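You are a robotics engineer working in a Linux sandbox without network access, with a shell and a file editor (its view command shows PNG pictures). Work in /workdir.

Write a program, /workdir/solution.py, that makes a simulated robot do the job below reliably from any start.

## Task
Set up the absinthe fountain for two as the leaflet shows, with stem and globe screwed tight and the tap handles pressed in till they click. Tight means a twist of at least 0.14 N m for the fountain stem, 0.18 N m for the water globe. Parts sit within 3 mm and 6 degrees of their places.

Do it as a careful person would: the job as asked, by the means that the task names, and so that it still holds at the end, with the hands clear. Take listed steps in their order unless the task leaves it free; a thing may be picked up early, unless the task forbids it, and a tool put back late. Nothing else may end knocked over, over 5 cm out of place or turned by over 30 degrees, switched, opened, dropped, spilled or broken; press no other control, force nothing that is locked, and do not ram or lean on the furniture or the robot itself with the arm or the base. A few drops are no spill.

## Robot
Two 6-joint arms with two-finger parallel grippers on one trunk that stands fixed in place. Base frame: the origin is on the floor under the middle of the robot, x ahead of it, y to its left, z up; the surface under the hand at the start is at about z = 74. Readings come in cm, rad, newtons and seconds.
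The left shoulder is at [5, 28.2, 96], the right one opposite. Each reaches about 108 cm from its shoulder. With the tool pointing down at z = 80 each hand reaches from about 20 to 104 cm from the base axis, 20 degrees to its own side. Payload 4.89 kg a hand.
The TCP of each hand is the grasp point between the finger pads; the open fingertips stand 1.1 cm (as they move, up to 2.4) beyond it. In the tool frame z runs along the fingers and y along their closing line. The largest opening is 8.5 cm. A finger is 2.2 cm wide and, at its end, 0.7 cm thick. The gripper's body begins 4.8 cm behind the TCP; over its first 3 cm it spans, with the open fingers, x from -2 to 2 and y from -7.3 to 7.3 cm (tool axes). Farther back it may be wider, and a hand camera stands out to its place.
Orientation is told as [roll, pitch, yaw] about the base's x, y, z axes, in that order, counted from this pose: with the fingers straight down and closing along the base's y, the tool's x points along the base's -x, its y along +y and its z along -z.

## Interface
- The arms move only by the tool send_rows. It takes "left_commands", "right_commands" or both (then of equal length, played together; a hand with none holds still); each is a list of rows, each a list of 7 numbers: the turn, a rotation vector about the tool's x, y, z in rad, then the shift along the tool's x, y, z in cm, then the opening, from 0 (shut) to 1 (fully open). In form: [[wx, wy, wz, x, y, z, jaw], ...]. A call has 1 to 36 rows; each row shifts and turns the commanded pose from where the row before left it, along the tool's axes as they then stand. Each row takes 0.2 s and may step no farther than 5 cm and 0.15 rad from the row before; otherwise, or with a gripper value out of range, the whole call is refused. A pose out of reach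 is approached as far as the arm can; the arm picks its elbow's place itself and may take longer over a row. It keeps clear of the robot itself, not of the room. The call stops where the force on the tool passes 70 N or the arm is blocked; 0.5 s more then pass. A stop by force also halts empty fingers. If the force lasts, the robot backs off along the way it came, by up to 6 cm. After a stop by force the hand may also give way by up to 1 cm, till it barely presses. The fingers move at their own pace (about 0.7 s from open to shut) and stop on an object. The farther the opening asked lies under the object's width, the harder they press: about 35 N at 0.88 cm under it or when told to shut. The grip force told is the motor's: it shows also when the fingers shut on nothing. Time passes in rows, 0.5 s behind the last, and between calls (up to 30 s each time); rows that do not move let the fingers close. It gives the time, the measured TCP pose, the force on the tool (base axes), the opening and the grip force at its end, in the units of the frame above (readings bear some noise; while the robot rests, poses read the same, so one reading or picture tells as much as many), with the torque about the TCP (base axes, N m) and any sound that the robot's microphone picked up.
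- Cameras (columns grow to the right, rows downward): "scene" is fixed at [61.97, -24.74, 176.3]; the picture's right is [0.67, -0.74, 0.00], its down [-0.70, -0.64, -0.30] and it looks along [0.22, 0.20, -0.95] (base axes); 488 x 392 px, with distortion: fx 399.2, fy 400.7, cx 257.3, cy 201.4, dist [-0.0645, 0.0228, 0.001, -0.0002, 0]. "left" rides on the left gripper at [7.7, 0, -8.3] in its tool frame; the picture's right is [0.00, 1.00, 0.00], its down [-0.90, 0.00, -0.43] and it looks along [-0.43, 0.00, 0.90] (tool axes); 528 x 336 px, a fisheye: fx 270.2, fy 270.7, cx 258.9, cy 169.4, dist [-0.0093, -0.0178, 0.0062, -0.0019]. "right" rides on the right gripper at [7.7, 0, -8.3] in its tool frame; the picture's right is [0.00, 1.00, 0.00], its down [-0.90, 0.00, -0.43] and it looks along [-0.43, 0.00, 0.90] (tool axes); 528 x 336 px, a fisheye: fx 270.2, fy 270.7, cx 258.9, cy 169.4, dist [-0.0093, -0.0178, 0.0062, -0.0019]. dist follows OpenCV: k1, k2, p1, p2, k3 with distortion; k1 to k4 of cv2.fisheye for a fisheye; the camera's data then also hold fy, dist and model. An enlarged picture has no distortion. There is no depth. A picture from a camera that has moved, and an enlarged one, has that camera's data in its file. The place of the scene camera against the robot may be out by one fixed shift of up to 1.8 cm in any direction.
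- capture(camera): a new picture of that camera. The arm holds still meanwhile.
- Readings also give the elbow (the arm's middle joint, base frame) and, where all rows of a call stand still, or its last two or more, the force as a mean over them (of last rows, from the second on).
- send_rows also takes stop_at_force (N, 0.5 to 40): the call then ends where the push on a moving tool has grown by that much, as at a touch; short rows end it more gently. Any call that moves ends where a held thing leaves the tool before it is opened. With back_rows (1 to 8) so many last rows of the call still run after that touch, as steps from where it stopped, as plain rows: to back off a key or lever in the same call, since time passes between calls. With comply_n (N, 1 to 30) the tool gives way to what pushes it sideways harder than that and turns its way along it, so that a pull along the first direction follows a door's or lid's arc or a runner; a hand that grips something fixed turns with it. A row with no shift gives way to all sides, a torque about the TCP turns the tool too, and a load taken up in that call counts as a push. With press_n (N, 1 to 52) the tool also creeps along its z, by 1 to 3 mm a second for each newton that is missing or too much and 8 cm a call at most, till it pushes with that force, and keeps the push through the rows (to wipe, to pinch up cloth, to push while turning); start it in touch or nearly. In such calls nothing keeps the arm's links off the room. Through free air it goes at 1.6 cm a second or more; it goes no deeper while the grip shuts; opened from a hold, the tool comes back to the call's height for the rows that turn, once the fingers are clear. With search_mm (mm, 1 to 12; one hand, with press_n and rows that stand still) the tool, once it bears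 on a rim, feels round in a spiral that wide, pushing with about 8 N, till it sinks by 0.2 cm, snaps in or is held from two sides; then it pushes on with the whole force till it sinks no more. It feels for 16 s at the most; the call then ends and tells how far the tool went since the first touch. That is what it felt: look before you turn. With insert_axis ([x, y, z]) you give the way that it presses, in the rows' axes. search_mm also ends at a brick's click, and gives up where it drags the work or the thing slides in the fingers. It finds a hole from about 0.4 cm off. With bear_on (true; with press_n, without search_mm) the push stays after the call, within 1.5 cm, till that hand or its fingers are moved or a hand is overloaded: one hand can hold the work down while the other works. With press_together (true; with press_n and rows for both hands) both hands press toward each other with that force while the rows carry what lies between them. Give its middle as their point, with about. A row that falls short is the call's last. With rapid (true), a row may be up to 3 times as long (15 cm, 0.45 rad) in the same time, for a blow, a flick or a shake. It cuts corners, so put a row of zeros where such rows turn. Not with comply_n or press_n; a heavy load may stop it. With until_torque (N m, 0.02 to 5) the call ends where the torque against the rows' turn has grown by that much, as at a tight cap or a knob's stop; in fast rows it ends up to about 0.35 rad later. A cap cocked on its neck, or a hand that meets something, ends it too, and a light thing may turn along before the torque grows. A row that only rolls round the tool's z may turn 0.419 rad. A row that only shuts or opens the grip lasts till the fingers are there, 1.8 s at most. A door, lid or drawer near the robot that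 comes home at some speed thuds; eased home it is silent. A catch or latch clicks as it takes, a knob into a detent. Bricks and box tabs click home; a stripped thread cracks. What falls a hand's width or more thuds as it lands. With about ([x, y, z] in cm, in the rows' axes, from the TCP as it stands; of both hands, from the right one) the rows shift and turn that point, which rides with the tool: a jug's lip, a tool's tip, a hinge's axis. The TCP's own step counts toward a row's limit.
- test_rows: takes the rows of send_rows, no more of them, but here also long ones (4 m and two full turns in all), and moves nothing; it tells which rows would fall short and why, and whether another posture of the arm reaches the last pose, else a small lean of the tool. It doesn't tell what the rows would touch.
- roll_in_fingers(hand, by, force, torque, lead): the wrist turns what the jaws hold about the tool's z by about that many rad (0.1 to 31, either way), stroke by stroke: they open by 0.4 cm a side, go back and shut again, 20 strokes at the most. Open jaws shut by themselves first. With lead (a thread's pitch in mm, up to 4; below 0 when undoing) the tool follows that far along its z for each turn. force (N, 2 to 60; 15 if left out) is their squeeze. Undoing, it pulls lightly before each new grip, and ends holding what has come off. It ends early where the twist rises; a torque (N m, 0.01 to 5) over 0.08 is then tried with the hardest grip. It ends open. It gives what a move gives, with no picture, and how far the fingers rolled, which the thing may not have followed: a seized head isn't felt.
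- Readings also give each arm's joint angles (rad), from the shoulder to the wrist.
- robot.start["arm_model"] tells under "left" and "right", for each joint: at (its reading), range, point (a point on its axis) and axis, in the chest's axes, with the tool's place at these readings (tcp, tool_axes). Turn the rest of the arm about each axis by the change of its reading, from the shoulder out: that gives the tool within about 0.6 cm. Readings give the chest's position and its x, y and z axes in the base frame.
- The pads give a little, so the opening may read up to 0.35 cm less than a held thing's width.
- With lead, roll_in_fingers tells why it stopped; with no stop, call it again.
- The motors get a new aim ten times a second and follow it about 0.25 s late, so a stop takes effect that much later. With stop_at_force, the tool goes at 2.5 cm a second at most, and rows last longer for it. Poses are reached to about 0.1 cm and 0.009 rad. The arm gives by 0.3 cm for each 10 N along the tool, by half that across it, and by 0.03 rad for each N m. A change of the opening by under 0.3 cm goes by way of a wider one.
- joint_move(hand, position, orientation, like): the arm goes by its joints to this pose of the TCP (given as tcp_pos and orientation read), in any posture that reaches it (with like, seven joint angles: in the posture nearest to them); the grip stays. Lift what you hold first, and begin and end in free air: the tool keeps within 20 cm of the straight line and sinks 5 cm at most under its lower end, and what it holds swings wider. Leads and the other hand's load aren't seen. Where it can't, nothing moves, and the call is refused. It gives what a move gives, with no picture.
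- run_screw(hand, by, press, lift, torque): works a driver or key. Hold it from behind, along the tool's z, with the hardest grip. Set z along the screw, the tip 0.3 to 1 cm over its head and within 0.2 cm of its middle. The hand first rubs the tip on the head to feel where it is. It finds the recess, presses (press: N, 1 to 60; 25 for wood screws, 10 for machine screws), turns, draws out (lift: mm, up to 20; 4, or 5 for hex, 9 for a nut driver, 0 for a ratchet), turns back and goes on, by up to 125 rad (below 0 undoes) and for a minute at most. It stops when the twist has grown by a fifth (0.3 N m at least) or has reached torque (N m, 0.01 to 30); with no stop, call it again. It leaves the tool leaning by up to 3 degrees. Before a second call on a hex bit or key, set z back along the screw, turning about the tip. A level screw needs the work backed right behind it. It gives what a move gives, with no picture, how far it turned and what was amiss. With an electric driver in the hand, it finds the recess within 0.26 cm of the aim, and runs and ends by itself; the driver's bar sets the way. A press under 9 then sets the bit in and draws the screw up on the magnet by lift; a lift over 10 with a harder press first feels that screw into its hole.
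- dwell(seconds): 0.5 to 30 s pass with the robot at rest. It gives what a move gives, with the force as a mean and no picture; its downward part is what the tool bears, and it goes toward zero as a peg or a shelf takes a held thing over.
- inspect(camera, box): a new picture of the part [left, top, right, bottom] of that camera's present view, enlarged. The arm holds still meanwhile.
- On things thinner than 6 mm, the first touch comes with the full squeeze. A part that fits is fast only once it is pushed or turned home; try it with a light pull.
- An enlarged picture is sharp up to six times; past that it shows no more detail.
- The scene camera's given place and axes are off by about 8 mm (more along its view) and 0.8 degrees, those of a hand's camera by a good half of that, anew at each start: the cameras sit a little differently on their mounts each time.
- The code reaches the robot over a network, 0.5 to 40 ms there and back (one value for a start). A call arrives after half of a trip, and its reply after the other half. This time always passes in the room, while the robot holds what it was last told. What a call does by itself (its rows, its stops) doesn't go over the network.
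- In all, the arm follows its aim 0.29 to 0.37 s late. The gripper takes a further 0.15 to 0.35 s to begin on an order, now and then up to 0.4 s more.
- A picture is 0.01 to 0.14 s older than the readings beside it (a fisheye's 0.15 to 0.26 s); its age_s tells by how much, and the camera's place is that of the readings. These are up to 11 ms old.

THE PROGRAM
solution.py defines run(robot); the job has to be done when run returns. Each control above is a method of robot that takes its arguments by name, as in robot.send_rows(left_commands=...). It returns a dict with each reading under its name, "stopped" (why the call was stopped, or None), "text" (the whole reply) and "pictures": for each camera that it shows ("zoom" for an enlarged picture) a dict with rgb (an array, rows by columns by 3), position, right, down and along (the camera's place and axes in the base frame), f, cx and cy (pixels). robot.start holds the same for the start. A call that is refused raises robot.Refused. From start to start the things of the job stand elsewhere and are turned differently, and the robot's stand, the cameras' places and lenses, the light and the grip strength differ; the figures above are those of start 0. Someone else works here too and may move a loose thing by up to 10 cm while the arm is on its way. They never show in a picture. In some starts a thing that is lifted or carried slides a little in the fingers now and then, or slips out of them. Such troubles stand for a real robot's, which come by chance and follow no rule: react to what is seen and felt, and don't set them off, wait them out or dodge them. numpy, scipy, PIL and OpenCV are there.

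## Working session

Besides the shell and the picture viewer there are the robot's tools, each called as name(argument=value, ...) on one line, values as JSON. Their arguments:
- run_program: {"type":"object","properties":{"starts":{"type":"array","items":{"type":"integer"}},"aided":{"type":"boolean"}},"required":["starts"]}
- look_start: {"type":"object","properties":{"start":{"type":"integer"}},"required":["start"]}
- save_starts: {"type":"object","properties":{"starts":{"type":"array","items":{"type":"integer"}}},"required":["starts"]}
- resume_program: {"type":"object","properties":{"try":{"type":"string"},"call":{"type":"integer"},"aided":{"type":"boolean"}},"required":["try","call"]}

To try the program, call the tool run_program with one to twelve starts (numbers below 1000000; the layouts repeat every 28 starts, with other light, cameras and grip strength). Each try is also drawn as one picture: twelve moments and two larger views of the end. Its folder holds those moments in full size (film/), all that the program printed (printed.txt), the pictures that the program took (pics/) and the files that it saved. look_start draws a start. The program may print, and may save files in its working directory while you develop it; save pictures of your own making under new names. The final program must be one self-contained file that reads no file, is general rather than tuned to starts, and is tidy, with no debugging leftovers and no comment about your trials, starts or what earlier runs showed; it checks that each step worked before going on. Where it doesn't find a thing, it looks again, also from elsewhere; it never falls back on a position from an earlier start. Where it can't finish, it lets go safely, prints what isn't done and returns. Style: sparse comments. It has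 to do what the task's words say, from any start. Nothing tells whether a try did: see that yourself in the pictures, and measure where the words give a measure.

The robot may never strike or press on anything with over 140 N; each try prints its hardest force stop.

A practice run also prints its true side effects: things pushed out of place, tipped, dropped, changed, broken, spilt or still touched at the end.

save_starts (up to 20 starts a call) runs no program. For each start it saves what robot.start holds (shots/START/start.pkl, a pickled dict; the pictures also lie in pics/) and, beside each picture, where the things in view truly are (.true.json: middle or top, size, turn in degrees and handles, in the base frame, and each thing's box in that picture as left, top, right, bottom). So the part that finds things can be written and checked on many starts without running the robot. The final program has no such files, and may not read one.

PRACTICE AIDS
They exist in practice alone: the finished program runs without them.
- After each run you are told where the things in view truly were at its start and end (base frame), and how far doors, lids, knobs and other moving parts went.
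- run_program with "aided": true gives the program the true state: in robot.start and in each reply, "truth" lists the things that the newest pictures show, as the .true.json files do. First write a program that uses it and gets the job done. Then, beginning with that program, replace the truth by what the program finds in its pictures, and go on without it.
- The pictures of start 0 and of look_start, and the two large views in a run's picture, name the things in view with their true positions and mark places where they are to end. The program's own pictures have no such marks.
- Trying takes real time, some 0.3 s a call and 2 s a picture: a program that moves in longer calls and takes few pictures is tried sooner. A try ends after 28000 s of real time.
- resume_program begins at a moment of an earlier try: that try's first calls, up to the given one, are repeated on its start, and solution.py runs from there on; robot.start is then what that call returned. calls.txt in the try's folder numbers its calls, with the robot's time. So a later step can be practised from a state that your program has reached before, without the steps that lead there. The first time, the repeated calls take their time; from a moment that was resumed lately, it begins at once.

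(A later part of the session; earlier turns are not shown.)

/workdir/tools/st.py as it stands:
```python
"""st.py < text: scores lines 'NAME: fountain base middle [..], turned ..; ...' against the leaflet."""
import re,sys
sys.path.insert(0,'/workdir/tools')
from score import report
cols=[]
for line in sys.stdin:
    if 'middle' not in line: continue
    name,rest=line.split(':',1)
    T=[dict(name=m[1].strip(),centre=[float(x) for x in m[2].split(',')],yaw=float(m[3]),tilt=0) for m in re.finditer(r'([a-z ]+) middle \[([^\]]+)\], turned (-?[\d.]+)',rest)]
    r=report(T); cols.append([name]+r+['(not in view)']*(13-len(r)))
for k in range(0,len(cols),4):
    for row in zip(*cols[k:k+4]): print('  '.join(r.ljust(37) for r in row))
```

run_program(starts=[20,21,22,23,24], aided=false)

```text
start 20: the program ran to its end; ended at 1476 s after 725 calls; force stops 0; side effects: none; picture: runs/019_start20/film.png
truly, at the start (base frame, cm): fountain base middle [87.6, 7.2, 76.6], turned -95.0 degrees; tap crossbar middle [64.0, 19.2, 75.1], turned -117.0 degrees; ice basket middle [69.4, 3.8, 75.9], turned -160.0 degrees; fountain lid middle [74.2, -4.9, 76.0], turned 82.0 degrees; absinthe glass middle [81.9, -14.7, 79.3], turned 19.0 degrees; slotted spoon middle [66.7, -19.0, 75.3], turned -82.0 degrees; sugar cube middle [67.6, -31.1, 74.8], turned -69.0 degrees; absinthe glass middle [87.0, -29.7, 79.3], turned 37.0 degrees; slotted spoon middle [73.4, -18.0, 75.3], turned -82.0 degrees; sugar cube middle [89.4, -11.6, 74.8], turned 106.0 degrees; fountain stem middle [74.8, 36.5, 84.3], turned 0.0 degrees; tap handle middle [76.6, 19.6, 75.9], turned 20.0 degrees; tap handle middle [95.9, 33.6, 75.9], turned -39.0 degrees; water globe middle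 [84.7, 32.8, 81.9], turned 176.0 degrees; spoon rest middle [70.1, -18.8, 74.6], turned -82.0 degrees; drying block middle [63.8, 36.0, 75.0], turned -90.0 degrees
truly, at the end (base frame, cm): fountain base middle [87.6, 7.1, 76.6], turned -95.0 degrees; tap crossbar middle [87.6, 7.2, 94.1], turned 86.0 degrees; ice basket middle [87.7, 7.1, 107.7], turned 171.0 degrees; fountain lid middle [87.7, 7.1, 110.9], turned 54.0 degrees; absinthe glass middle [88.4, 16.8, 81.1], turned -32.0 degrees; slotted spoon middle [84.2, -2.3, 86.5], turned 175.0 degrees; sugar cube middle [86.7, -2.4, 87.4], turned -5.0 degrees; absinthe glass middle [86.8, -2.4, 81.1], turned 57.0 degrees; slotted spoon middle [85.8, 17.0, 86.5], turned 175.0 degrees; sugar cube middle [88.2, 16.9, 87.4], turned -5.0 degrees; fountain stem middle [87.6, 7.1, 87.2], turned 16.0 degrees; tap handle middle [88.1, 13.5, 95.5], turned -95.0 degrees; tap handle middle [87.1, 0.8, 95.5], turned -95.0 degrees; water globe middle [87.6, 7.1, 102.0], turned -154.0 degrees
The fountain is set up.

start 21: the program ran to its end; ended at 1357 s after 668 calls; force stops 0; side effects: none; picture: runs/019_start21/film.png
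truly, at the start (base frame, cm): fountain base middle [84.4, 11.7, 76.6], turned -87.0 degrees; tap crossbar middle [63.9, 16.6, 75.1], turned 116.0 degrees; ice basket middle [62.8, -3.2, 75.9], turned -9.0 degrees; fountain lid middle [72.2, -5.3, 76.0], turned -90.0 degrees; absinthe glass middle [95.7, -8.9, 79.3], turned 79.0 degrees; slotted spoon middle [70.1, -22.8, 75.3], turned -110.0 degrees; sugar cube middle [95.1, 3.0, 74.8], turned -45.0 degrees; absinthe glass middle [91.9, -18.6, 79.3], turned 79.0 degrees; slotted spoon middle [76.5, -25.0, 75.3], turned -110.0 degrees; sugar cube middle [84.7, -10.3, 74.8], turned 44.0 degrees; fountain stem middle [83.4, 35.5, 84.3], turned 2.0 degrees; tap handle middle [70.0, 38.7, 75.9], turned 129.0 degrees; tap handle middle [73.7, 12.3, 75.9], turned 24.0 degrees; water globe middle [99.8, 39.2, 81.9], turned 132.0 degrees; drying block middle [63.8, 36.0, 75.0], turned -90.0 degrees; peg board middle [89.9, 35.7, 75.1], turned -88.0 degrees
truly, at the end (base frame, cm): fountain base middle [84.3, 11.6, 76.6], turned -87.0 degrees; tap crossbar middle [84.3, 11.6, 94.1], turned 93.0 degrees; ice basket middle [84.3, 11.6, 107.7], turned -86.0 degrees; fountain lid middle [84.4, 11.5, 110.9], turned -129.0 degrees; absinthe glass middle [84.7, 2.0, 81.1], turned 77.0 degrees; slotted spoon middle [82.1, 1.8, 86.5], turned -177.0 degrees; sugar cube middle [83.8, 21.4, 87.4], turned -86.0 degrees; absinthe glass middle [83.9, 21.4, 81.1], turned 134.0 degrees; slotted spoon middle [81.2, 21.3, 86.5], turned -177.0 degrees; sugar cube middle [84.7, 1.9, 87.4], turned 95.0 degrees; fountain stem middle [84.3, 11.6, 87.2], turned 22.0 degrees; tap handle middle [84.0, 18.0, 95.5], turned -87.0 degrees; tap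 handle middle [84.6, 5.2, 95.5], turned -87.0 degrees; water globe middle [84.3, 11.6, 102.0], turned 150.0 degrees
The fountain is set up.

start 22: the program ran to its end; ended at 1348 s after 678 calls; force stops 0; side effects: none; picture: runs/019_start22/film.png
truly, at the start (base frame, cm): fountain base middle [83.0, -2.0, 76.6], turned -90.0 degrees; tap crossbar middle [69.7, 5.6, 75.1], turned 86.0 degrees; ice basket middle [64.0, -11.6, 75.9], turned 104.0 degrees; fountain lid middle [72.8, -12.7, 76.0], turned -13.0 degrees; absinthe glass middle [89.5, -23.0, 79.3], turned -162.0 degrees; slotted spoon middle [63.0, -26.4, 75.3], turned -89.0 degrees; absinthe glass middle [87.2, -35.0, 79.3], turned 103.0 degrees; slotted spoon middle [69.8, -26.3, 75.3], turned -89.0 degrees; sugar cube middle [85.5, -43.3, 74.8], turned 87.0 degrees; fountain stem middle [80.8, 23.0, 84.3], turned -7.0 degrees; tap handle middle [74.5, 40.8, 75.9], turned 176.0 degrees; tap handle middle [70.3, 32.5, 75.9], turned -118.0 degrees; water globe middle [101.4, 16.2, 80.7], turned -171.0 degrees; spoon rest middle [66.4, -26.6, 74.6], turned -89.0 degrees; drying block middle [63.8, 26.0, 75.0], turned -90.0 degrees; peg board middle [87.2, 22.2, 75.1], turned -97.0 degrees
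truly, at the end (base frame, cm): fountain base middle [83.1, -2.1, 76.6], turned -90.0 degrees; tap crossbar middle [83.0, -2.1, 94.1], turned 89.0 degrees; ice basket middle [83.1, -2.0, 107.7], turned 74.0 degrees; fountain lid middle [83.1, -2.0, 110.9], turned 22.0 degrees; absinthe glass middle [83.1, -11.8, 81.1], turned -132.0 degrees; slotted spoon middle [80.4, 7.5, 86.5], turned -180.0 degrees; sugar cube middle [83.0, -11.8, 87.4], turned -88.0 degrees; absinthe glass middle [83.1, 7.6, 81.1], turned 74.0 degrees; slotted spoon middle [80.4, -11.8, 86.5], turned 180.0 degrees; sugar cube middle [83.1, 7.6, 87.4], turned 0.0 degrees; fountain stem middle [83.1, -2.1, 87.2], turned 21.0 degrees; tap handle middle [83.2, 4.3, 95.5], turned 90.0 degrees; tap handle middle [82.9, -8.5, 95.5], turned -91.0 degrees; water globe middle [83.1, -2.1, 102.0], turned -151.0 degrees; back bar lamp switch rocker middle [67.0, 58.5, 119.3], turned to 7.0 degrees (shut -7.0, open 7.0)
truly, parts that move: back bar lamp switch rocker turns from -7 (shut) to 7 (open) degrees: 7 at the start, 7 to 7 on the way, 7 at the end
The fountain is set up.

start 23: the program ran to its end; ended at 1212 s after 592 calls; force stops 0; side effects: none; picture: runs/019_start23/film.png
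truly, at the start (base frame, cm): fountain base middle [84.2, -2.5, 76.6], turned -86.0 degrees; tap crossbar middle [71.3, 1.6, 75.1], turned -93.0 degrees; ice basket middle [62.5, -10.7, 75.9], turned 59.0 degrees; fountain lid middle [96.2, 4.0, 76.0], turned 109.0 degrees; absinthe glass middle [84.6, -26.3, 79.3], turned 122.0 degrees; slotted spoon middle [68.2, -24.2, 75.3], turned -107.0 degrees; sugar cube middle [75.4, -40.3, 74.8], turned 0.0 degrees; absinthe glass middle [94.6, -40.0, 79.3], turned 0.0 degrees; slotted spoon middle [74.7, -26.1, 75.3], turned -107.0 degrees; sugar cube middle [59.7, -26.7, 74.8], turned -118.0 degrees; fountain stem middle [81.8, 26.5, 84.3], turned -19.0 degrees; tap handle middle [61.8, 12.4, 75.9], turned 121.0 degrees; tap handle middle [68.7, 39.9, 75.9], turned 56.0 degrees; water globe middle [96.0, 24.6, 81.9], turned 21.0 degrees; drying block middle [63.8, 26.0, 75.0], turned -90.0 degrees; spoon rest middle [71.4, -25.4, 74.6], turned -107.0 degrees
truly, at the end (base frame, cm): fountain base middle [84.3, -2.5, 76.6], turned -86.0 degrees; tap crossbar middle [84.2, -2.5, 94.1], turned -86.0 degrees; ice basket middle [84.3, -2.5, 107.7], turned 58.0 degrees; fountain lid middle [84.2, -2.5, 110.9], turned 109.0 degrees; absinthe glass middle [85.0, -12.2, 81.1], turned 151.0 degrees; slotted spoon middle [80.8, 7.0, 86.5], turned -177.0 degrees; sugar cube middle [83.6, 7.1, 87.4], turned -86.0 degrees; absinthe glass middle [83.7, 7.2, 81.1], turned -23.0 degrees; slotted spoon middle [82.3, -12.3, 86.5], turned -176.0 degrees; sugar cube middle [84.9, -12.1, 87.4], turned 4.0 degrees; fountain stem middle [84.3, -2.5, 87.2], turned 14.0 degrees; tap handle middle [84.7, -8.9, 95.5], turned 94.0 degrees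; tap handle middle [83.8, 3.9, 95.5], turned -86.0 degrees; water globe middle [84.3, -2.5, 102.0], turned 45.0 degrees; back bar lamp switch rocker middle [67.0, 58.5, 119.3], turned to 7.0 degrees (shut -7.0, open 7.0)
truly, parts that move: back bar lamp switch rocker turns from -7 (shut) to 7 (open) degrees: 7 at the start, 7 to 7 on the way, 7 at the end
The fountain is set up.

start 24: the program ran to its end; ended at 1509 s after 782 calls; force stops 0; side effects: none; picture: runs/019_start24/film.png
truly, at the start (base frame, cm): fountain base middle [88.0, 3.0, 76.6], turned -90.0 degrees; tap crossbar middle [71.0, 10.2, 75.1], turned -92.0 degrees; ice basket middle [96.1, -22.0, 75.9], turned 108.0 degrees; fountain lid middle [74.0, -6.4, 76.0], turned -11.0 degrees; absinthe glass middle [100.4, 13.6, 79.3], turned 172.0 degrees; slotted spoon middle [69.8, -19.6, 75.3], turned -81.0 degrees; sugar cube middle [76.2, -28.7, 74.8], turned 173.0 degrees; absinthe glass middle [92.8, -32.2, 79.3], turned 19.0 degrees; slotted spoon middle [76.6, -18.6, 75.3], turned -81.0 degrees; sugar cube middle [77.0, 14.9, 74.8], turned 98.0 degrees; fountain stem middle [82.0, 31.4, 84.3], turned -5.0 degrees; tap handle middle [63.6, 31.5, 75.9], turned 67.0 degrees; tap handle middle [90.9, 45.8, 75.9], turned -14.0 degrees; water globe middle [100.5, 44.9, 79.0], turned -163.0 degrees; spoon rest middle [73.2, -19.3, 74.6], turned -81.0 degrees; drying block middle [68.8, 31.0, 75.0], turned -90.0 degrees
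truly, at the end (base frame, cm): fountain base middle [88.2, 2.8, 76.6], turned -91.0 degrees; tap crossbar middle [88.2, 2.7, 94.1], turned -91.0 degrees; ice basket middle [88.3, 2.8, 107.7], turned 169.0 degrees; fountain lid middle [88.4, 2.8, 110.9], turned -31.0 degrees; absinthe glass middle [88.1, -6.9, 81.1], turned -126.0 degrees; slotted spoon middle [85.8, 12.5, 86.5], turned 179.0 degrees; sugar cube middle [88.4, 12.4, 87.4], turned 177.0 degrees; absinthe glass middle [88.5, 12.4, 81.1], turned 14.0 degrees; slotted spoon middle [85.4, -6.7, 86.5], turned 179.0 degrees; sugar cube middle [87.9, -6.8, 87.4], turned 180.0 degrees; fountain stem middle [88.2, 2.8, 87.2], turned 9.0 degrees; tap handle middle [88.1, -3.7, 95.5], turned 89.0 degrees; tap handle middle [88.3, 9.1, 95.5], turned -92.0 degrees; water globe middle [88.2, 2.8, 102.0], turned -179.0 degrees
truly, parts that move: back bar lamp switch rocker turns from -7 (shut) to 7 (open) degrees: 7 at the start, 7 to 7 on the way, 7 at the end
At the sugar: the sugar was not between the fingers as planned
The fountain is set up.
```

```bash
cd /workdir; python tools/st.py <<'E'
20: fountain base middle [87.6, 7.1, 76.6], turned -95.0 degrees; tap crossbar middle [87.6, 7.2, 94.1], turned 86.0 degrees; ice basket middle [87.7, 7.1, 107.7], turned 171.0 degrees; fountain lid middle [87.7, 7.1, 110.9], turned 54.0 degrees; absinthe glass middle [88.4, 16.8, 81.1], turned -32.0 degrees; slotted spoon middle [84.2, -2.3, 86.5], turned 175.0 degrees; sugar cube middle [86.7, -2.4, 87.4], turned -5.0 degrees; absinthe glass middle [86.8, -2.4, 81.1], turned 57.0 degrees; slotted spoon middle [85.8, 17.0, 86.5], turned 175.0 degrees; sugar cube middle [88.2, 16.9, 87.4], turned -5.0 degrees; fountain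 stem middle [87.6, 7.1, 87.2], turned 16.0 degrees; tap handle middle [88.1, 13.5, 95.5], turned -95.0 degrees; tap handle middle [87.1, 0.8, 95.5], turned -95.0 degrees; water globe middle [87.6, 7.1, 102.0], turned -154.0 degrees
21: fountain base middle [84.3, 11.6, 76.6], turned -87.0 degrees; tap crossbar middle [84.3, 11.6, 94.1], turned 93.0 degrees; ice basket middle [84.3, 11.6, 107.7], turned -86.0 degrees; fountain lid middle [84.4, 11.5, 110.9], turned -129.0 degrees; absinthe glass middle [84.7, 2.0, 81.1], turned 77.0 degrees; slotted spoon middle [82.1, 1.8, 86.5], turned -177.0 degrees; sugar cube middle [83.8, 21.4, 87.4], turned -86.0 degrees; absinthe glass middle [83.9, 21.4, 81.1], turned 134.0 degrees; slotted spoon middle [81.2, 21.3, 86.5], turned -177.0 degrees; sugar cube middle [84.7, 1.9, 87.4], turned 95.0 degrees; fountain stem middle [84.3, 11.6, 87.2], turned 22.0 degrees; tap handle middle [84.0, 18.0, 95.5], turned -87.0 degrees; tap handle middle [84.6, 5.2, 95.5], turned -87.0 degrees; water globe middle [84.3, 11.6, 102.0], turned 150.0 degrees
22: fountain base middle [83.1, -2.1, 76.6], turned -90.0 degrees; tap crossbar middle [83.0, -2.1, 94.1], turned 89.0 degrees; ice basket middle [83.1, -2.0, 107.7], turned 74.0 degrees; fountain lid middle [83.1, -2.0, 110.9], turned 22.0 degrees; absinthe glass middle [83.1, -11.8, 81.1], turned -132.0 degrees; slotted spoon middle [80.4, 7.5, 86.5], turned -180.0 degrees; sugar cube middle [83.0, -11.8, 87.4], turned -88.0 degrees; absinthe glass middle [83.1, 7.6, 81.1], turned 74.0 degrees; slotted spoon middle [80.4, -11.8, 86.5], turned 180.0 degrees; sugar cube middle [83.1, 7.6, 87.4], turned 0.0 degrees; fountain stem middle [83.1, -2.1, 87.2], turned 21.0 degrees; tap handle middle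 [83.2, 4.3, 95.5], turned 90.0 degrees; tap handle middle [82.9, -8.5, 95.5], turned -91.0 degrees; water globe middle [83.1, -2.1, 102.0], turned -151.0 degrees
23: fountain base middle [84.3, -2.5, 76.6], turned -86.0 degrees; tap crossbar middle [84.2, -2.5, 94.1], turned -86.0 degrees; ice basket middle [84.3, -2.5, 107.7], turned 58.0 degrees; fountain lid middle [84.2, -2.5, 110.9], turned 109.0 degrees; absinthe glass middle [85.0, -12.2, 81.1], turned 151.0 degrees; slotted spoon middle [80.8, 7.0, 86.5], turned -177.0 degrees; sugar cube middle [83.6, 7.1, 87.4], turned -86.0 degrees; absinthe glass middle [83.7, 7.2, 81.1], turned -23.0 degrees; slotted spoon middle [82.3, -12.3, 86.5], turned -176.0 degrees; sugar cube middle [84.9, -12.1, 87.4], turned 4.0 degrees; fountain stem middle [84.3, -2.5, 87.2], turned 14.0 degrees; tap handle middle [84.7, -8.9, 95.5], turned 94.0 degrees; tap handle middle [83.8, 3.9, 95.5], turned -86.0 degrees; water globe middle [84.3, -2.5, 102.0], turned 45.0 degrees
24: fountain base middle [88.2, 2.8, 76.6], turned -91.0 degrees; tap crossbar middle [88.2, 2.7, 94.1], turned -91.0 degrees; ice basket middle [88.3, 2.8, 107.7], turned 169.0 degrees; fountain lid middle [88.4, 2.8, 110.9], turned -31.0 degrees; absinthe glass middle [88.1, -6.9, 81.1], turned -126.0 degrees; slotted spoon middle [85.8, 12.5, 86.5], turned 179.0 degrees; sugar cube middle [88.4, 12.4, 87.4], turned 177.0 degrees; absinthe glass middle [88.5, 12.4, 81.1], turned 14.0 degrees; slotted spoon middle [85.4, -6.7, 86.5], turned 179.0 degrees; sugar cube middle [87.9, -6.8, 87.4], turned 180.0 degrees; fountain stem middle [88.2, 2.8, 87.2], turned 9.0 degrees; tap handle middle [88.1, -3.7, 95.5], turned 89.0 degrees; tap handle middle [88.3, 9.1,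 95.5], turned -92.0 degrees; water globe middle [88.2, 2.8, 102.0], turned -179.0 degrees
E
ls runs/019_start20 runs/019_start20/pics | head -20; sed -n 100,140p runs/019_start20/calls.txt; grep -il "heard\|snap" runs/019_start2*/calls.txt
```

```text
20                                     21                                     22                                     23                                   
stem    0.00  0.00  0.00 |0.00    0 0  stem    0.00  0.00  0.00 |0.00    0 0  stem    0.00  0.00  0.00 |0.00    0 0  stem    0.00  0.00  0.00 |0.00    0 0
crossb -0.10 -0.01  0.00 |0.10    1 0  crossb  0.00  0.00  0.00 |0.00    0 0  crossb -0.00 -0.10  0.00 |0.10   -1 0  crossb -0.01 -0.10  0.00 |0.10    0 0
handle -0.02 -0.06  0.00 |0.06    0 0  handle -0.01  0.04  0.00 |0.04    0 0  handle  0.00  0.10  0.00 |0.10    0 0  handle -0.02 -0.05  0.00 |0.06    0 0
handle -0.08  0.05  0.00 |0.10    0 0  handle  0.01 -0.04  0.00 |0.04    0 0  handle  0.00 -0.20  0.00 |0.20   -1 0  handle  0.01 -0.05  0.00 |0.05    0 0
globe   0.00  0.00  0.00 |0.00    0 0  globe   0.00  0.00  0.00 |0.00    0 0  globe   0.00  0.00  0.00 |0.00    0 0  globe   0.00  0.00  0.00 |0.00    0 0
basket -0.01  0.10  0.00 |0.10    0 0  basket  0.00  0.00  0.00 |0.00    0 0  basket -0.10  0.00  0.00 |0.10    0 0  basket  0.00  0.00  0.00 |0.00    0 0
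lid    -0.01  0.10  0.00 |0.10    0 0  lid     0.11  0.09  0.00 |0.14    0 0  lid    -0.10  0.00  0.00 |0.10    0 0  lid    -0.01 -0.10  0.00 |0.10    0 0
glass  -0.03 -0.05  0.00 |0.06    0 0  glass  -0.11  0.11  0.00 |0.16    0 0  glass   0.00  0.00  0.00 |0.00    0 0  glass  -0.02  0.08  0.00 |0.08    0 0
glass  -0.17  0.03  0.00 |0.17    0 0  glass  -0.09 -0.10  0.00 |0.14    0 0  glass   0.00 -0.00  0.00 |0.00    0 0  glass   0.03  0.02  0.00 |0.03    0 0
spoon  -0.01 -0.01  0.00 |0.01    0 0  spoon  -0.15  0.06  0.00 |0.16    0 0  spoon   0.10 -0.05  0.00 |0.11    0 0  spoon  -0.02 -0.18  0.00 |0.18   -1 0
spoon  -0.04  0.08  0.00 |0.09    0 0  spoon  -0.03 -0.06  0.00 |0.07    0 0  spoon   0.00 -0.05  0.00 |0.05    0 0  spoon  -0.06 -0.03  0.00 |0.07    0 0
cube   -0.12 -0.26  0.00 |0.28!   0 0  cube   -0.11  0.01  0.00 |0.11    1 0  cube    0.00  0.00  0.00 |0.00    0 0  cube    0.07 -0.03  0.00 |0.08    0 0
cube   -0.16 -0.07  0.00 |0.17    0 0  cube    0.01 -0.11  0.00 |0.11    2 0  cube    0.00 -0.10  0.00 |0.10    2 0  cube   -0.08 -0.07  0.00 |0.11    0 0
24                                   
stem    0.00  0.00  0.00 |0.00    0 0
crossb  0.10  0.00  0.00 |0.10    0 0
handle  0.10 -0.01  0.00 |0.10   -1 0
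handle  0.10  0.01  0.00 |0.10    0 0
globe   0.00  0.00  0.00 |0.00    0 0
basket -0.00  0.10  0.00 |0.10    0 0
lid    -0.00  0.20  0.00 |0.20    0 0
glass   0.10  0.13  0.00 |0.16    0 0
glass   0.00  0.07  0.00 |0.07    0 0
spoon   0.04  0.08  0.00 |0.09    0 0
spoon  -0.15  0.02  0.00 |0.15    0 0
cube    0.10  0.03  0.00 |0.10   -2 0
cube   -0.10 -0.13  0.00 |0.16    1 0
runs/019_start20:
calls.txt
film
film.png
pics
printed.txt
solution.py

runs/019_start20/pics:
000_left.json
000_left.png
000_right.json
000_right.png
000_scene.json
000_scene.png
003_left.json
003_left.png
004_right.json
004_right.png
007_left.json
100 244.6 s send_rows
101 246.5 s send_rows
102 251.3 s send_rows
103 252.6 s send_rows
104 254.1 s send_rows
105 261.6 s send_rows
106 262.9 s send_rows
107 267.7 s send_rows
108 269.0 s send_rows
109 270.5 s send_rows
110 278.0 s send_rows
111 279.7 s send_rows
112 284.6 s send_rows
113 285.8 s send_rows
114 287.3 s send_rows
115 294.8 s send_rows
116 296.7 s send_rows
117 301.6 s send_rows
118 302.8 s send_rows
119 304.1 s send_rows
120 305.6 s send_rows
121 313.1 s send_rows
122 314.8 s send_rows
123 319.6 s send_rows
124 320.9 s send_rows
125 322.4 s send_rows
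126 329.9 s send_rows
127 331.4 s send_rows
128 336.2 s send_rows
129 337.7 s send_rows
130 345.2 s send_rows
131 346.5 s send_rows
132 351.3 s send_rows
133 352.6 s send_rows
134 354.1 s send_rows
135 361.6 s send_rows
136 363.1 s send_rows
137 367.9 s send_rows
138 369.4 s send_rows
139 374.6 s send_rows
140 375.5 s send_rows
```

View /workdir/runs/019_start24/film.png

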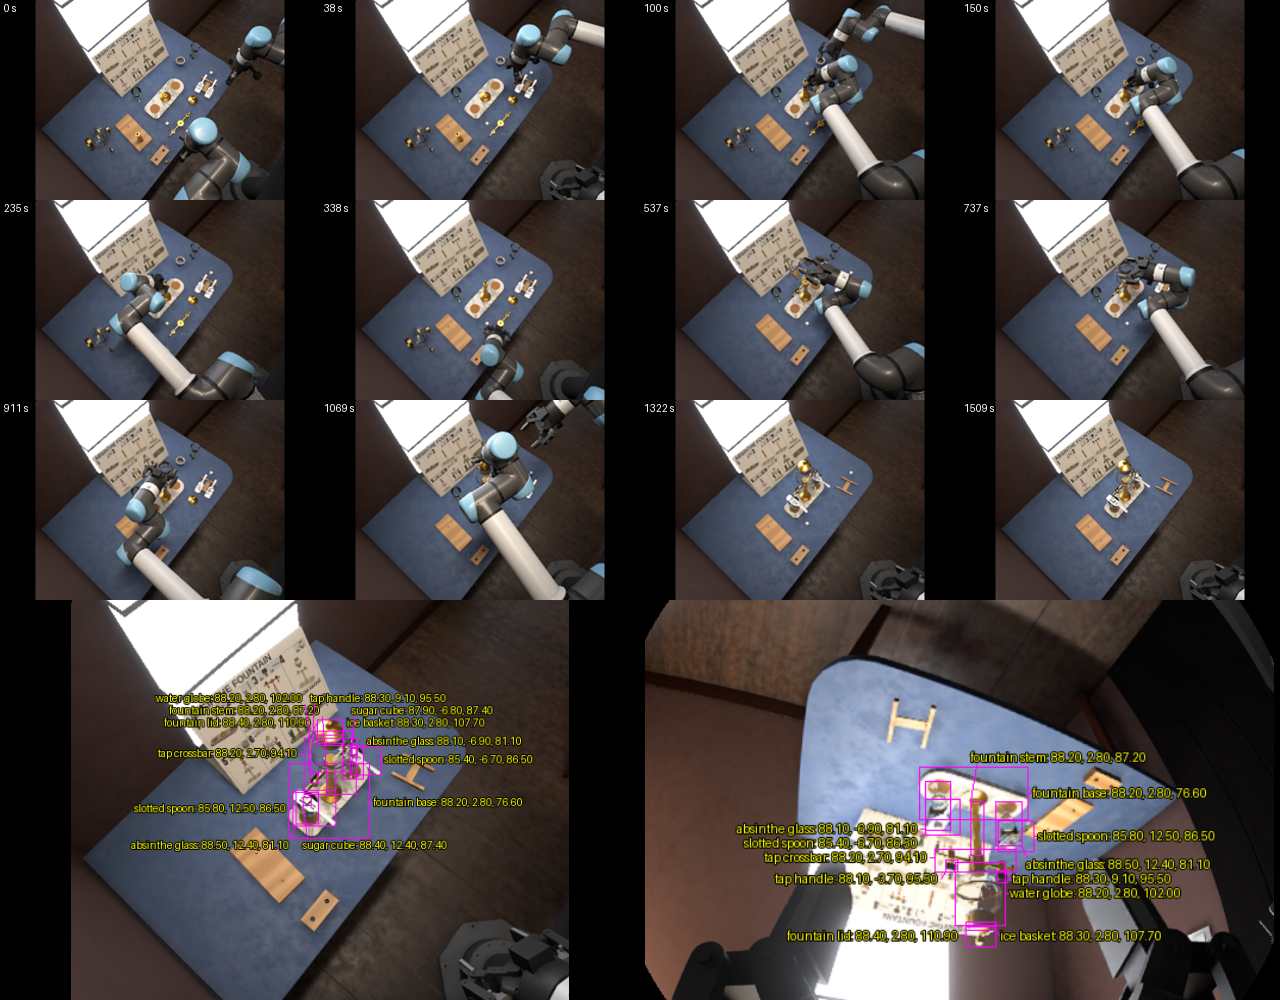

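```bash
cd /workdir && md5sum solution.py && cat src/*.py | md5sum && wc -l src/*.py && ls runs | tail -15 && free -m && nproc
```

```text
8179cfbcbc04feb77f077eb47e40db18  solution.py
8179cfbcbc04feb77f077eb47e40db18  -
   126 src/a_geom.py
   106 src/b_kin.py
   137 src/c_cam.py
   240 src/d_shapes.py
   214 src/e_world.py
   131 src/f_robot.py
   317 src/g_vision.py
   252 src/h_survey.py
   301 src/i_plan.py
   282 src/j_hands.py
   333 src/k_job.py
  2439 total
017_start1
017_start11
017_start19
017_start2
017_start6
017_start8
018_start12
018_start19
018_start6
018_start8
019_start20
019_start21
019_start22
019_start23
019_start24
               total        used        free      shared  buff/cache   available
Mem:            3984         316        3659          13         235        3667
Swap:              0           0           0
2
```

```bash
cd /workdir && cat tools/st.py && cat tools/score.py | head -120
```

```text
"""st.py < text: scores lines 'NAME: fountain base middle [..], turned ..; ...' against the leaflet."""
import re,sys
sys.path.insert(0,'/workdir/tools')
from score import report
cols=[]
for line in sys.stdin:
    if 'middle' not in line: continue
    name,rest=line.split(':',1)
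    T=[dict(name=m[1].strip(),centre=[float(x) for x in m[2].split(',')],yaw=float(m[3]),tilt=0) for m in re.finditer(r'([a-z ]+) middle \[([^\]]+)\], turned (-?[\d.]+)',rest)]
    r=report(T); cols.append([name]+r+['(not in view)']*(13-len(r)))
for k in range(0,len(cols),4):
    for row in zip(*cols[k:k+4]): print('  '.join(r.ljust(37) for r in row))
"""score.py RUN_startN ...: the last logged truth against the leaflet."""
import pickle,sys,math,numpy as np
def wrap(a,p): return (a+p/2)%p-p/2
def report(T):
    by=lambda n:[u for u in T if u['name']==n]
    b=by('fountain base')[0]; c=np.array(b['centre']); y0=b['yaw']
    R=np.array([[math.cos(math.radians(y0)),math.sin(math.radians(y0)),0],[-math.sin(math.radians(y0)),math.cos(math.radians(y0)),0],[0,0,1]])
    out=[]
    for name,x,y,z,yaw,per in (('fountain stem',0,0,87.2,0,0),('tap crossbar',0,0,94.1,0,180),('tap handle',6.4,0,95.5,0,180),('water globe',0,0,102.0,0,0),('ice basket',0,0,107.7,0,0),('fountain lid',0,0,110.9,0,0),('absinthe glass',9.7,0,81.1,0,0),('slotted spoon',9.7,-2.65,86.5,-90,360),('sugar cube',9.7,0,87.4,0,90)):
        for u in sorted(by(name),key=lambda u:(R@(u['centre']-c))[0]):
            p=R@(np.array(u['centre'])-c); p[2]=u['centre'][2]; d=p-(math.copysign(x,p[0]),y,z)
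            a=wrap(u['yaw']-y0-yaw,per) if per else 0
            out.append(f"{name.split()[-1][:6]:6} {d[0]:5.2f} {d[1]:5.2f} {d[2]:5.2f} |{np.linalg.norm(d):4.2f}{'!' if np.linalg.norm(d)>0.25 else ' '} {a:3.0f} {u['tilt']:.0f}")
    return out
if __name__=='__main__':
    cols=[]
    for run in sys.argv[1:]:
        E=[]
        with open(f'/workdir/runs/{run}/log.pk','rb') as f:
            while True:
                try: E.append(pickle.load(f)['truth'])
                except EOFError: break
        T=[]
        for t in E[::-1][:40]:
            for u in t:
                if not any(v['name']==u['name'] and np.linalg.norm(np.subtract(v['centre'],u['centre']))<3 for v in T) and sum(v['name']==u['name'] for v in T)<(2 if u['name'] in('tap handle','absinthe glass','slotted spoon','sugar cube') else 1): T.append(u)
        cols.append([run.ljust(36)]+report(T))
    for k in range(0,len(cols),4):
        for row in zip(*cols[k:k+4]): print('   '.join(r.ljust(36) for r in row))
```

```bash
cd /workdir && cat src/k_job.py
```

```text
# ---------------------------------------------------------------- the job

FASTENED = ("stem", "handle", "globe")
LAID_ON = ("basket", "lid", "spoon", "sugar")
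# The globe drags the bar clockwise as it gets tight, so the bar is set ahead by this much.
BAR_LEAD = rad(0.3)


class Place:
    """Where the leaflet puts a part: the place that it rests on, and its pose on that.
    leniency: from 0 to 3, how much of the tolerance may be used up; error: how far a loose part was seen from the
    drawn place; allowance: how far off it is aimed, after misses."""

    def __init__(self, kind, on, x, y, z, yaw=0.0):
        self.kind, self.on, self.local = kind, on, pose((x, y, z), rot_z(yaw))
        self.thing, self.fast, self.done, self.leniency = None, False, False, 0
        self.error, self.allowance, self.given_up = 0 * UP, 0 * UP, False

    def empty(self):
        if self.thing is not None:
            self.thing.placed = False
        self.thing, self.fast, self.done = None, False, False

    def drawn(self):
        return self.thing.T if self.on is None else self.on.drawn() @ self.local

    def goal(self):
        """Where a support is off, the part goes halfway between its place on that and the drawn one."""
        support = self.on.thing
        carried = aligned(support.T, self.on.drawn(), support.shape) @ self.local
        return carried if self.kind == "handle" else pose(carried[:3, 3] - self.on.error / 2, self.drawn()[:3, :3])

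    def miss(self):
        """How far the part is from its place: the shift of its middle, and the turn."""
        shape, goal = self.thing.shape, self.goal()
        T = aligned(self.thing.T, goal, shape)
        return apply(T, shape.middle) - apply(goal, shape.middle), rotvec(T[:3, :3] @ goal[:3, :3].T)

    def entered(self):
        shift = self.miss()[0]
        return self.kind in (*FASTENED, "bar") and norm(shift[:2]) < 0.6 and shift[2] < ENTERED[self.kind]

    def met(self):
        shift, turn = self.miss()
        if self.kind in ENTRY:
            near = norm(shift * vec(0.4, 0.4, 0.8)) < 0.2 + 0.03 * self.leniency
        else:
            near = norm(shift * vec(1, 1, 0.6)) < 0.13 + 0.05 * self.leniency
        tilt = 4 + 0.5 * self.leniency
        yaw = {"bar": (1.2, 1.7, 2.3, 5.2)[self.leniency], "handle": 5.5}.get(self.kind, tilt)
        return near and abs(turn[2]) < rad(yaw) and norm(turn[:2]) < rad(tilt)


def leaflet_places(base):
    root = Place("base", None, 0, 0, 0)
    root.thing = base
    ends = sorted((1, -1), key=lambda end: -apply(base.T, (end, 0, 0))[0])
    stem = Place("stem", root, 0, 0, HUB_Z)
    bar = Place("bar", stem, 0, 0, STEM_Z, BAR_LEAD)
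    handles = [Place("handle", bar, end * SOCKET_X, 0, BAR_Z - PIN) for end in ends]
    globe = Place("globe", bar, 0, 0, BAR_Z)
    basket = Place("basket", globe, 0, 0, GLOBE_Z - BASKET_DEPTH)
    lid = Place("lid", basket, 0, 0, BASKET_Z - LID_PLUG)
    glasses = [Place("glass", root, end * COASTER_X, 0, COASTER_Z) for end in ends]
    spoons = [Place("spoon", glass, 0, -SPOON_OFFSET, GLASS_Z, -math.pi / 2) for glass in glasses]
    sugars = [Place("sugar", spoon, -SPOON_OFFSET, 0, SPOON_Z) for spoon in spoons]
    return [stem, bar, *handles, globe, basket, lid, *glasses, *spoons, *sugars]


def loose_parts(world, place):
    parts = [t for t in world.all(place.kind) if not t.placed]
    return sorted(parts, key=lambda t: norm(t.middle() - place.drawn()[:3, 3]))


def first_plan(world, things, goal, whim=0.0, margins=MARGINS):
    """A plan for one of the things; with less room to spare where there is no other."""
    return any_of(plan_move(world.but(margin=margin), thing, goal, whim) for margin in margins for thing in things)


def trapped_parts(world, places):
    """The loose parts that the growing fountain will shut in, each with the world as it will then be and its goal."""
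    ahead, trapped = world.copy(), {}
    for n, place in enumerate(p for p in places if p.thing is None):
        plan = first_plan(ahead, loose_parts(ahead, place), place.drawn(), margins=MARGINS[:1]) if n else None
        thing = loose_parts(ahead, place)[0] if plan is None else plan.thing
        if n and plan is None:
            trapped[world.things[ahead.things.index(thing)]] = ahead.copy(), place.drawn()
        thing.T, thing.placed = place.drawn(), True
    return trapped


class Job:
    def __init__(self, robot):
        self.world = World()
        self.rig = Rig(robot, self.world)
        self.places, self.trapped, self.reviews = [], None, 0

    def undone(self):
        return [place for place in self.places if not place.done and not place.given_up]

    def loose(self):
        return [t for t in self.world.things if t.kind in RESTS and t.kind not in FURNITURE and not t.placed]

    def stack_on(self, place):
        """The places whose parts lie loose on this one, from the bottom up."""
        above = [p for p in self.places if p.on is place and p.thing is not None and p.kind in LAID_ON]
        return above and above + self.stack_on(above[0])

    def free_hands(self):
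        """A part that is on its place stays there; any other is put aside."""
        for arm in self.world.arms.values():
            if arm.load is not None:
                (let_go if arm.load.placed else put_aside)(self.rig, arm.plan)
        go_home(self.rig)

    def doubt(self, thing):
        """A part on the fountain is to be looked at again; a loose one is searched for, as is what lay on it."""
        places = [place for place in self.places if place.thing is thing]
        for place in places:
            place.done = False
        if not thing.placed and thing.kind != "base":
            stack = [above for place in places for above in self.stack_on(place)]
            for gone in [thing] + [above.thing for above in stack]:
                self.world.things.remove(gone)
                self.world.missing.append((gone.kind, gone.middle()))
            for place in places + stack:
                place.empty()

    def check(self, place):
        """Measures a part on its place against what it rests on; returns whether it shows there."""
        world, thing, support = self.world, place.thing, place.on.thing
        views = close_ups(self.rig, thing, support)
        measure_support(world, views, support)
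        if thing.kind in TWIST:
            thing.T = shifted(place.goal(), np.clip(offset(thing, place.goal())[2], 0, 0.6) * UP)
        freedom = vec(0.3, 0.3, 0.3, 0.03, 0.03, 0.15) if thing.kind in ENTRY else vec(0.3, 0.3, 0.05, 0.01, 0.01, 0.15)
        share = measure(world, views, thing, freedom, widest=0.25)
        place.done = share > FAINT and place.met() and (place.fast or thing.kind not in FASTENED)
        if share > FAINT and thing.kind not in ENTRY:
            place.error = place.miss()[0] * [1, 1, 0] + place.on.error / 2
        if place.done and thing.kind in ENTRY:
            thing.T = turned(place.goal(), place.miss()[1] * UP * (thing.shape.turns > 0), place.goal()[:3, 3])
            for above in self.places:
                if above.on is place and above.done:
                    above.thing.T = above.goal()
        return share > FAINT

    def look_again(self, place):
        rig, thing, skip = self.rig, place.thing, [place.thing, place.on.thing]
        hands = sorted(HANDS, key=lambda hand: norm(arm_foot(hand) - thing.middle()))
        for (first, second), dip in ((hands, 0.6), (hands[::-1], 0.3)):
            vantage(rig, self.world, first, thing.middle(), (26, 34, 44), dip, skip=skip)
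            watch(rig, second, thing.middle(), skip, DIPS.get(thing.kind, 0.35))
            shows = self.check(place)
            go_home(rig)
            if shows:
                return
        place.done = thing.placed = place.fast
        if not place.fast:
            raise Lost(thing, "is no longer at its place")

    def review(self):
        """With the hands clear, sees from afar whether the parts are still right; if not, they get a closer look."""
        self.free_hands()
        self.reviews += 1
        for place in self.places:
            poses, error = [thing.T for thing in self.world.things], place.error
            with contextlib.suppress(Lost):
                place.done, place.leniency = False, 3
                self.check(place)
            place.error = error
            for thing, T in zip(self.world.things, poses):
                thing.T = T

    def fasten(self, plan, place, least_arc):
        rig, thing = self.rig, plan.thing
        place.thing, thing.placed = thing, True
        if thing.kind in TWIST:
            rig.reach(other(plan.hand), home(other(plan.hand)), self.world)
            place.fast = screw(rig, plan, place.goal(), least_arc)
        elif thing.kind == "handle":
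            press(rig, plan)
            place.fast = rig.latched
        let_go(rig, plan)
        if thing.kind not in TWIST:
            thing.T = aligned(place.goal(), thing.T, thing.shape)
            self.check(place)
        if thing.kind in (*LAID_ON, "globe"):
            place.on.leniency = 3
        if thing.kind == "globe" or (thing.kind in ("handle", "spoon", "sugar") and not place.on.met()):
            place.on.done = False

    def mend(self, place, whim):
        """Grips a part that sits on its place once more, turns it right and fastens it."""
        rig, thing = self.rig, place.thing
        plan = any_of(plan_again(self.world.but(margin=margin), thing, whim) for margin in MARGINS)
        if plan is None:
            raise Trouble(f"no hand can get at the {thing.kind}")
        rig.latched = place.fast = False
        take(rig, plan)
        if thing.shape.turns:
            turn = -place.miss()[1] * UP
            rig.line(plan.hand, turned(rig.arms[plan.hand].aim, turn, thing.middle()), 0.3, until_torque=0.12)
            watch(rig, other(plan.hand), thing.middle(), [place.on.thing])
        self.fasten(plan, place, 0.0)

    def install(self, place, whim):
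        rig, things = self.rig, [place.thing] if place.thing else loose_parts(self.world, place)
        rough = (plan_rough(self.world.but(margin=margin), thing, whim) for margin in MARGINS for thing in things)
        plan = first_plan(self.world, things, place.goal(), whim) or any_of(rough)
        if plan is None:
            raise Lost(things[0], "cannot be taken to its place as it was seen")
        take(rig, plan)
        thing = plan.thing
        place.empty()
        rig.latched = False
        lift(rig, plan)
        if not plan.final:
            set_down(rig, plan, plan.goal)
            go_home(rig)
            if plan.hold.rough:
                self.doubt(thing)
            return
        try:
            put(rig, plan, place)
        except Lost as lost:
            if lost.thing is thing and norm(offset(thing, place.goal())[:2]) < 1:
                place.thing, thing.placed, thing.T = thing, True, aligned(place.goal(), thing.T, thing.shape)
                place.fast = rig.latched
            raise
        self.fasten(plan, place, rad(80))

    def move_aside(self, thing, whim, later, goal=None):
        """Stands a part on a spot where a hand will get at it in the later world; returns whether it could."""
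        for margin in MARGINS:
            world, later = self.world.but(margin=margin), later.but(margin=margin)
            onward = 0 if goal is None else arrivals(later, thing, goal)[1]
            plan = plan_aside(world, thing, Stances(world, thing, thing.T, lift_of(thing)), onward, whim, later)
            if plan is not None:
                take(self.rig, plan)
                for place in self.places:
                    if place.thing is thing:
                        place.empty()
                lift(self.rig, plan)
                set_down(self.rig, plan, plan.goal)
                return True
        return False

    def rescue(self, whim):
        """Moves a part out from behind the fountain while a hand still gets there; returns whether it did."""
        if self.trapped is None:
            self.trapped = trapped_parts(self.world, self.places)
        for thing, (later, goal) in list(self.trapped.items()):
            if not thing.placed and self.move_aside(thing, whim, later, goal):
                del self.trapped[thing]
                return True
        return False

    def correct(self, place, whim):
        """Puts right a part that is on its place, but not as it should be. A latched handle is not forced."""
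        stack = self.stack_on(place)
        if place.kind == "handle" and place.fast:
            place.given_up = True
        elif place.entered():
            self.mend(place, whim)
        elif not stack:
            if norm(place.miss()[0]) < 0.4:
                place.allowance = place.allowance - 0.4 * place.miss()[0] * [1, 1, 0]
            self.install(place, whim)
        elif not self.move_aside(stack[-1].thing, whim, self.world):
            raise Trouble(f"the {stack[-1].kind} cannot be taken off")

    def take_stock(self):
        rig, world = self.rig, self.world
        wide = [rig.capture(hand) for hand in HANDS]
        check_base(rig, wide)
        for thing in self.loose():
            if is_gone(thing, wide):
                self.doubt(thing)
        while world.missing:
            found = search(rig, *world.missing[-1])
            world.missing.pop()
            for thing in self.loose():
                if overlap(found, [thing]) > 0.4:
                    self.doubt(thing)
            world.things.append(found)
            self.trapped = None

    def advance(self, whim):
        """Does what comes next, going by the state that things are in."""
        self.free_hands()
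        self.take_stock()
        place = self.undone()[0]
        if place.thing is not None:
            self.look_again(place)
            if not place.done:
                place.leniency = min(place.leniency + 1, 3)
                self.correct(place, whim)
        elif not self.rescue(whim):
            self.install(place, whim)
        if not self.undone() and not self.reviews:
            self.review()


def run(robot):
    job, goes, troubles = Job(robot), collections.Counter(), collections.Counter()
    faults = Trouble, robot.Refused, ValueError, IndexError, cv2.error
    try:
        survey(job.rig)
    except faults as fault:
        print(f"Nothing is done: {fault}")
        return
    job.places = leaflet_places(job.world.one("base"))
    while job.undone() and goes[job.undone()[0]] < 14:
        place = job.undone()[0]
        goes[place] += 1
        try:
            job.advance(0.4 * troubles[place])
        except faults as fault:
            print(f"At the {place.kind}: {fault}")
            troubles[place] += 1
            if isinstance(fault, Missing):
                break
            if isinstance(fault, Lost):
                job.doubt(fault.thing)
    try:
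        job.free_hands()
    except faults as fault:
        print(f"The hands are not clear: {fault}")
    left = ", ".join(place.kind for place in job.places if not place.done)
    print(f"Not done: {left}" if left else "The fountain is set up.")
```

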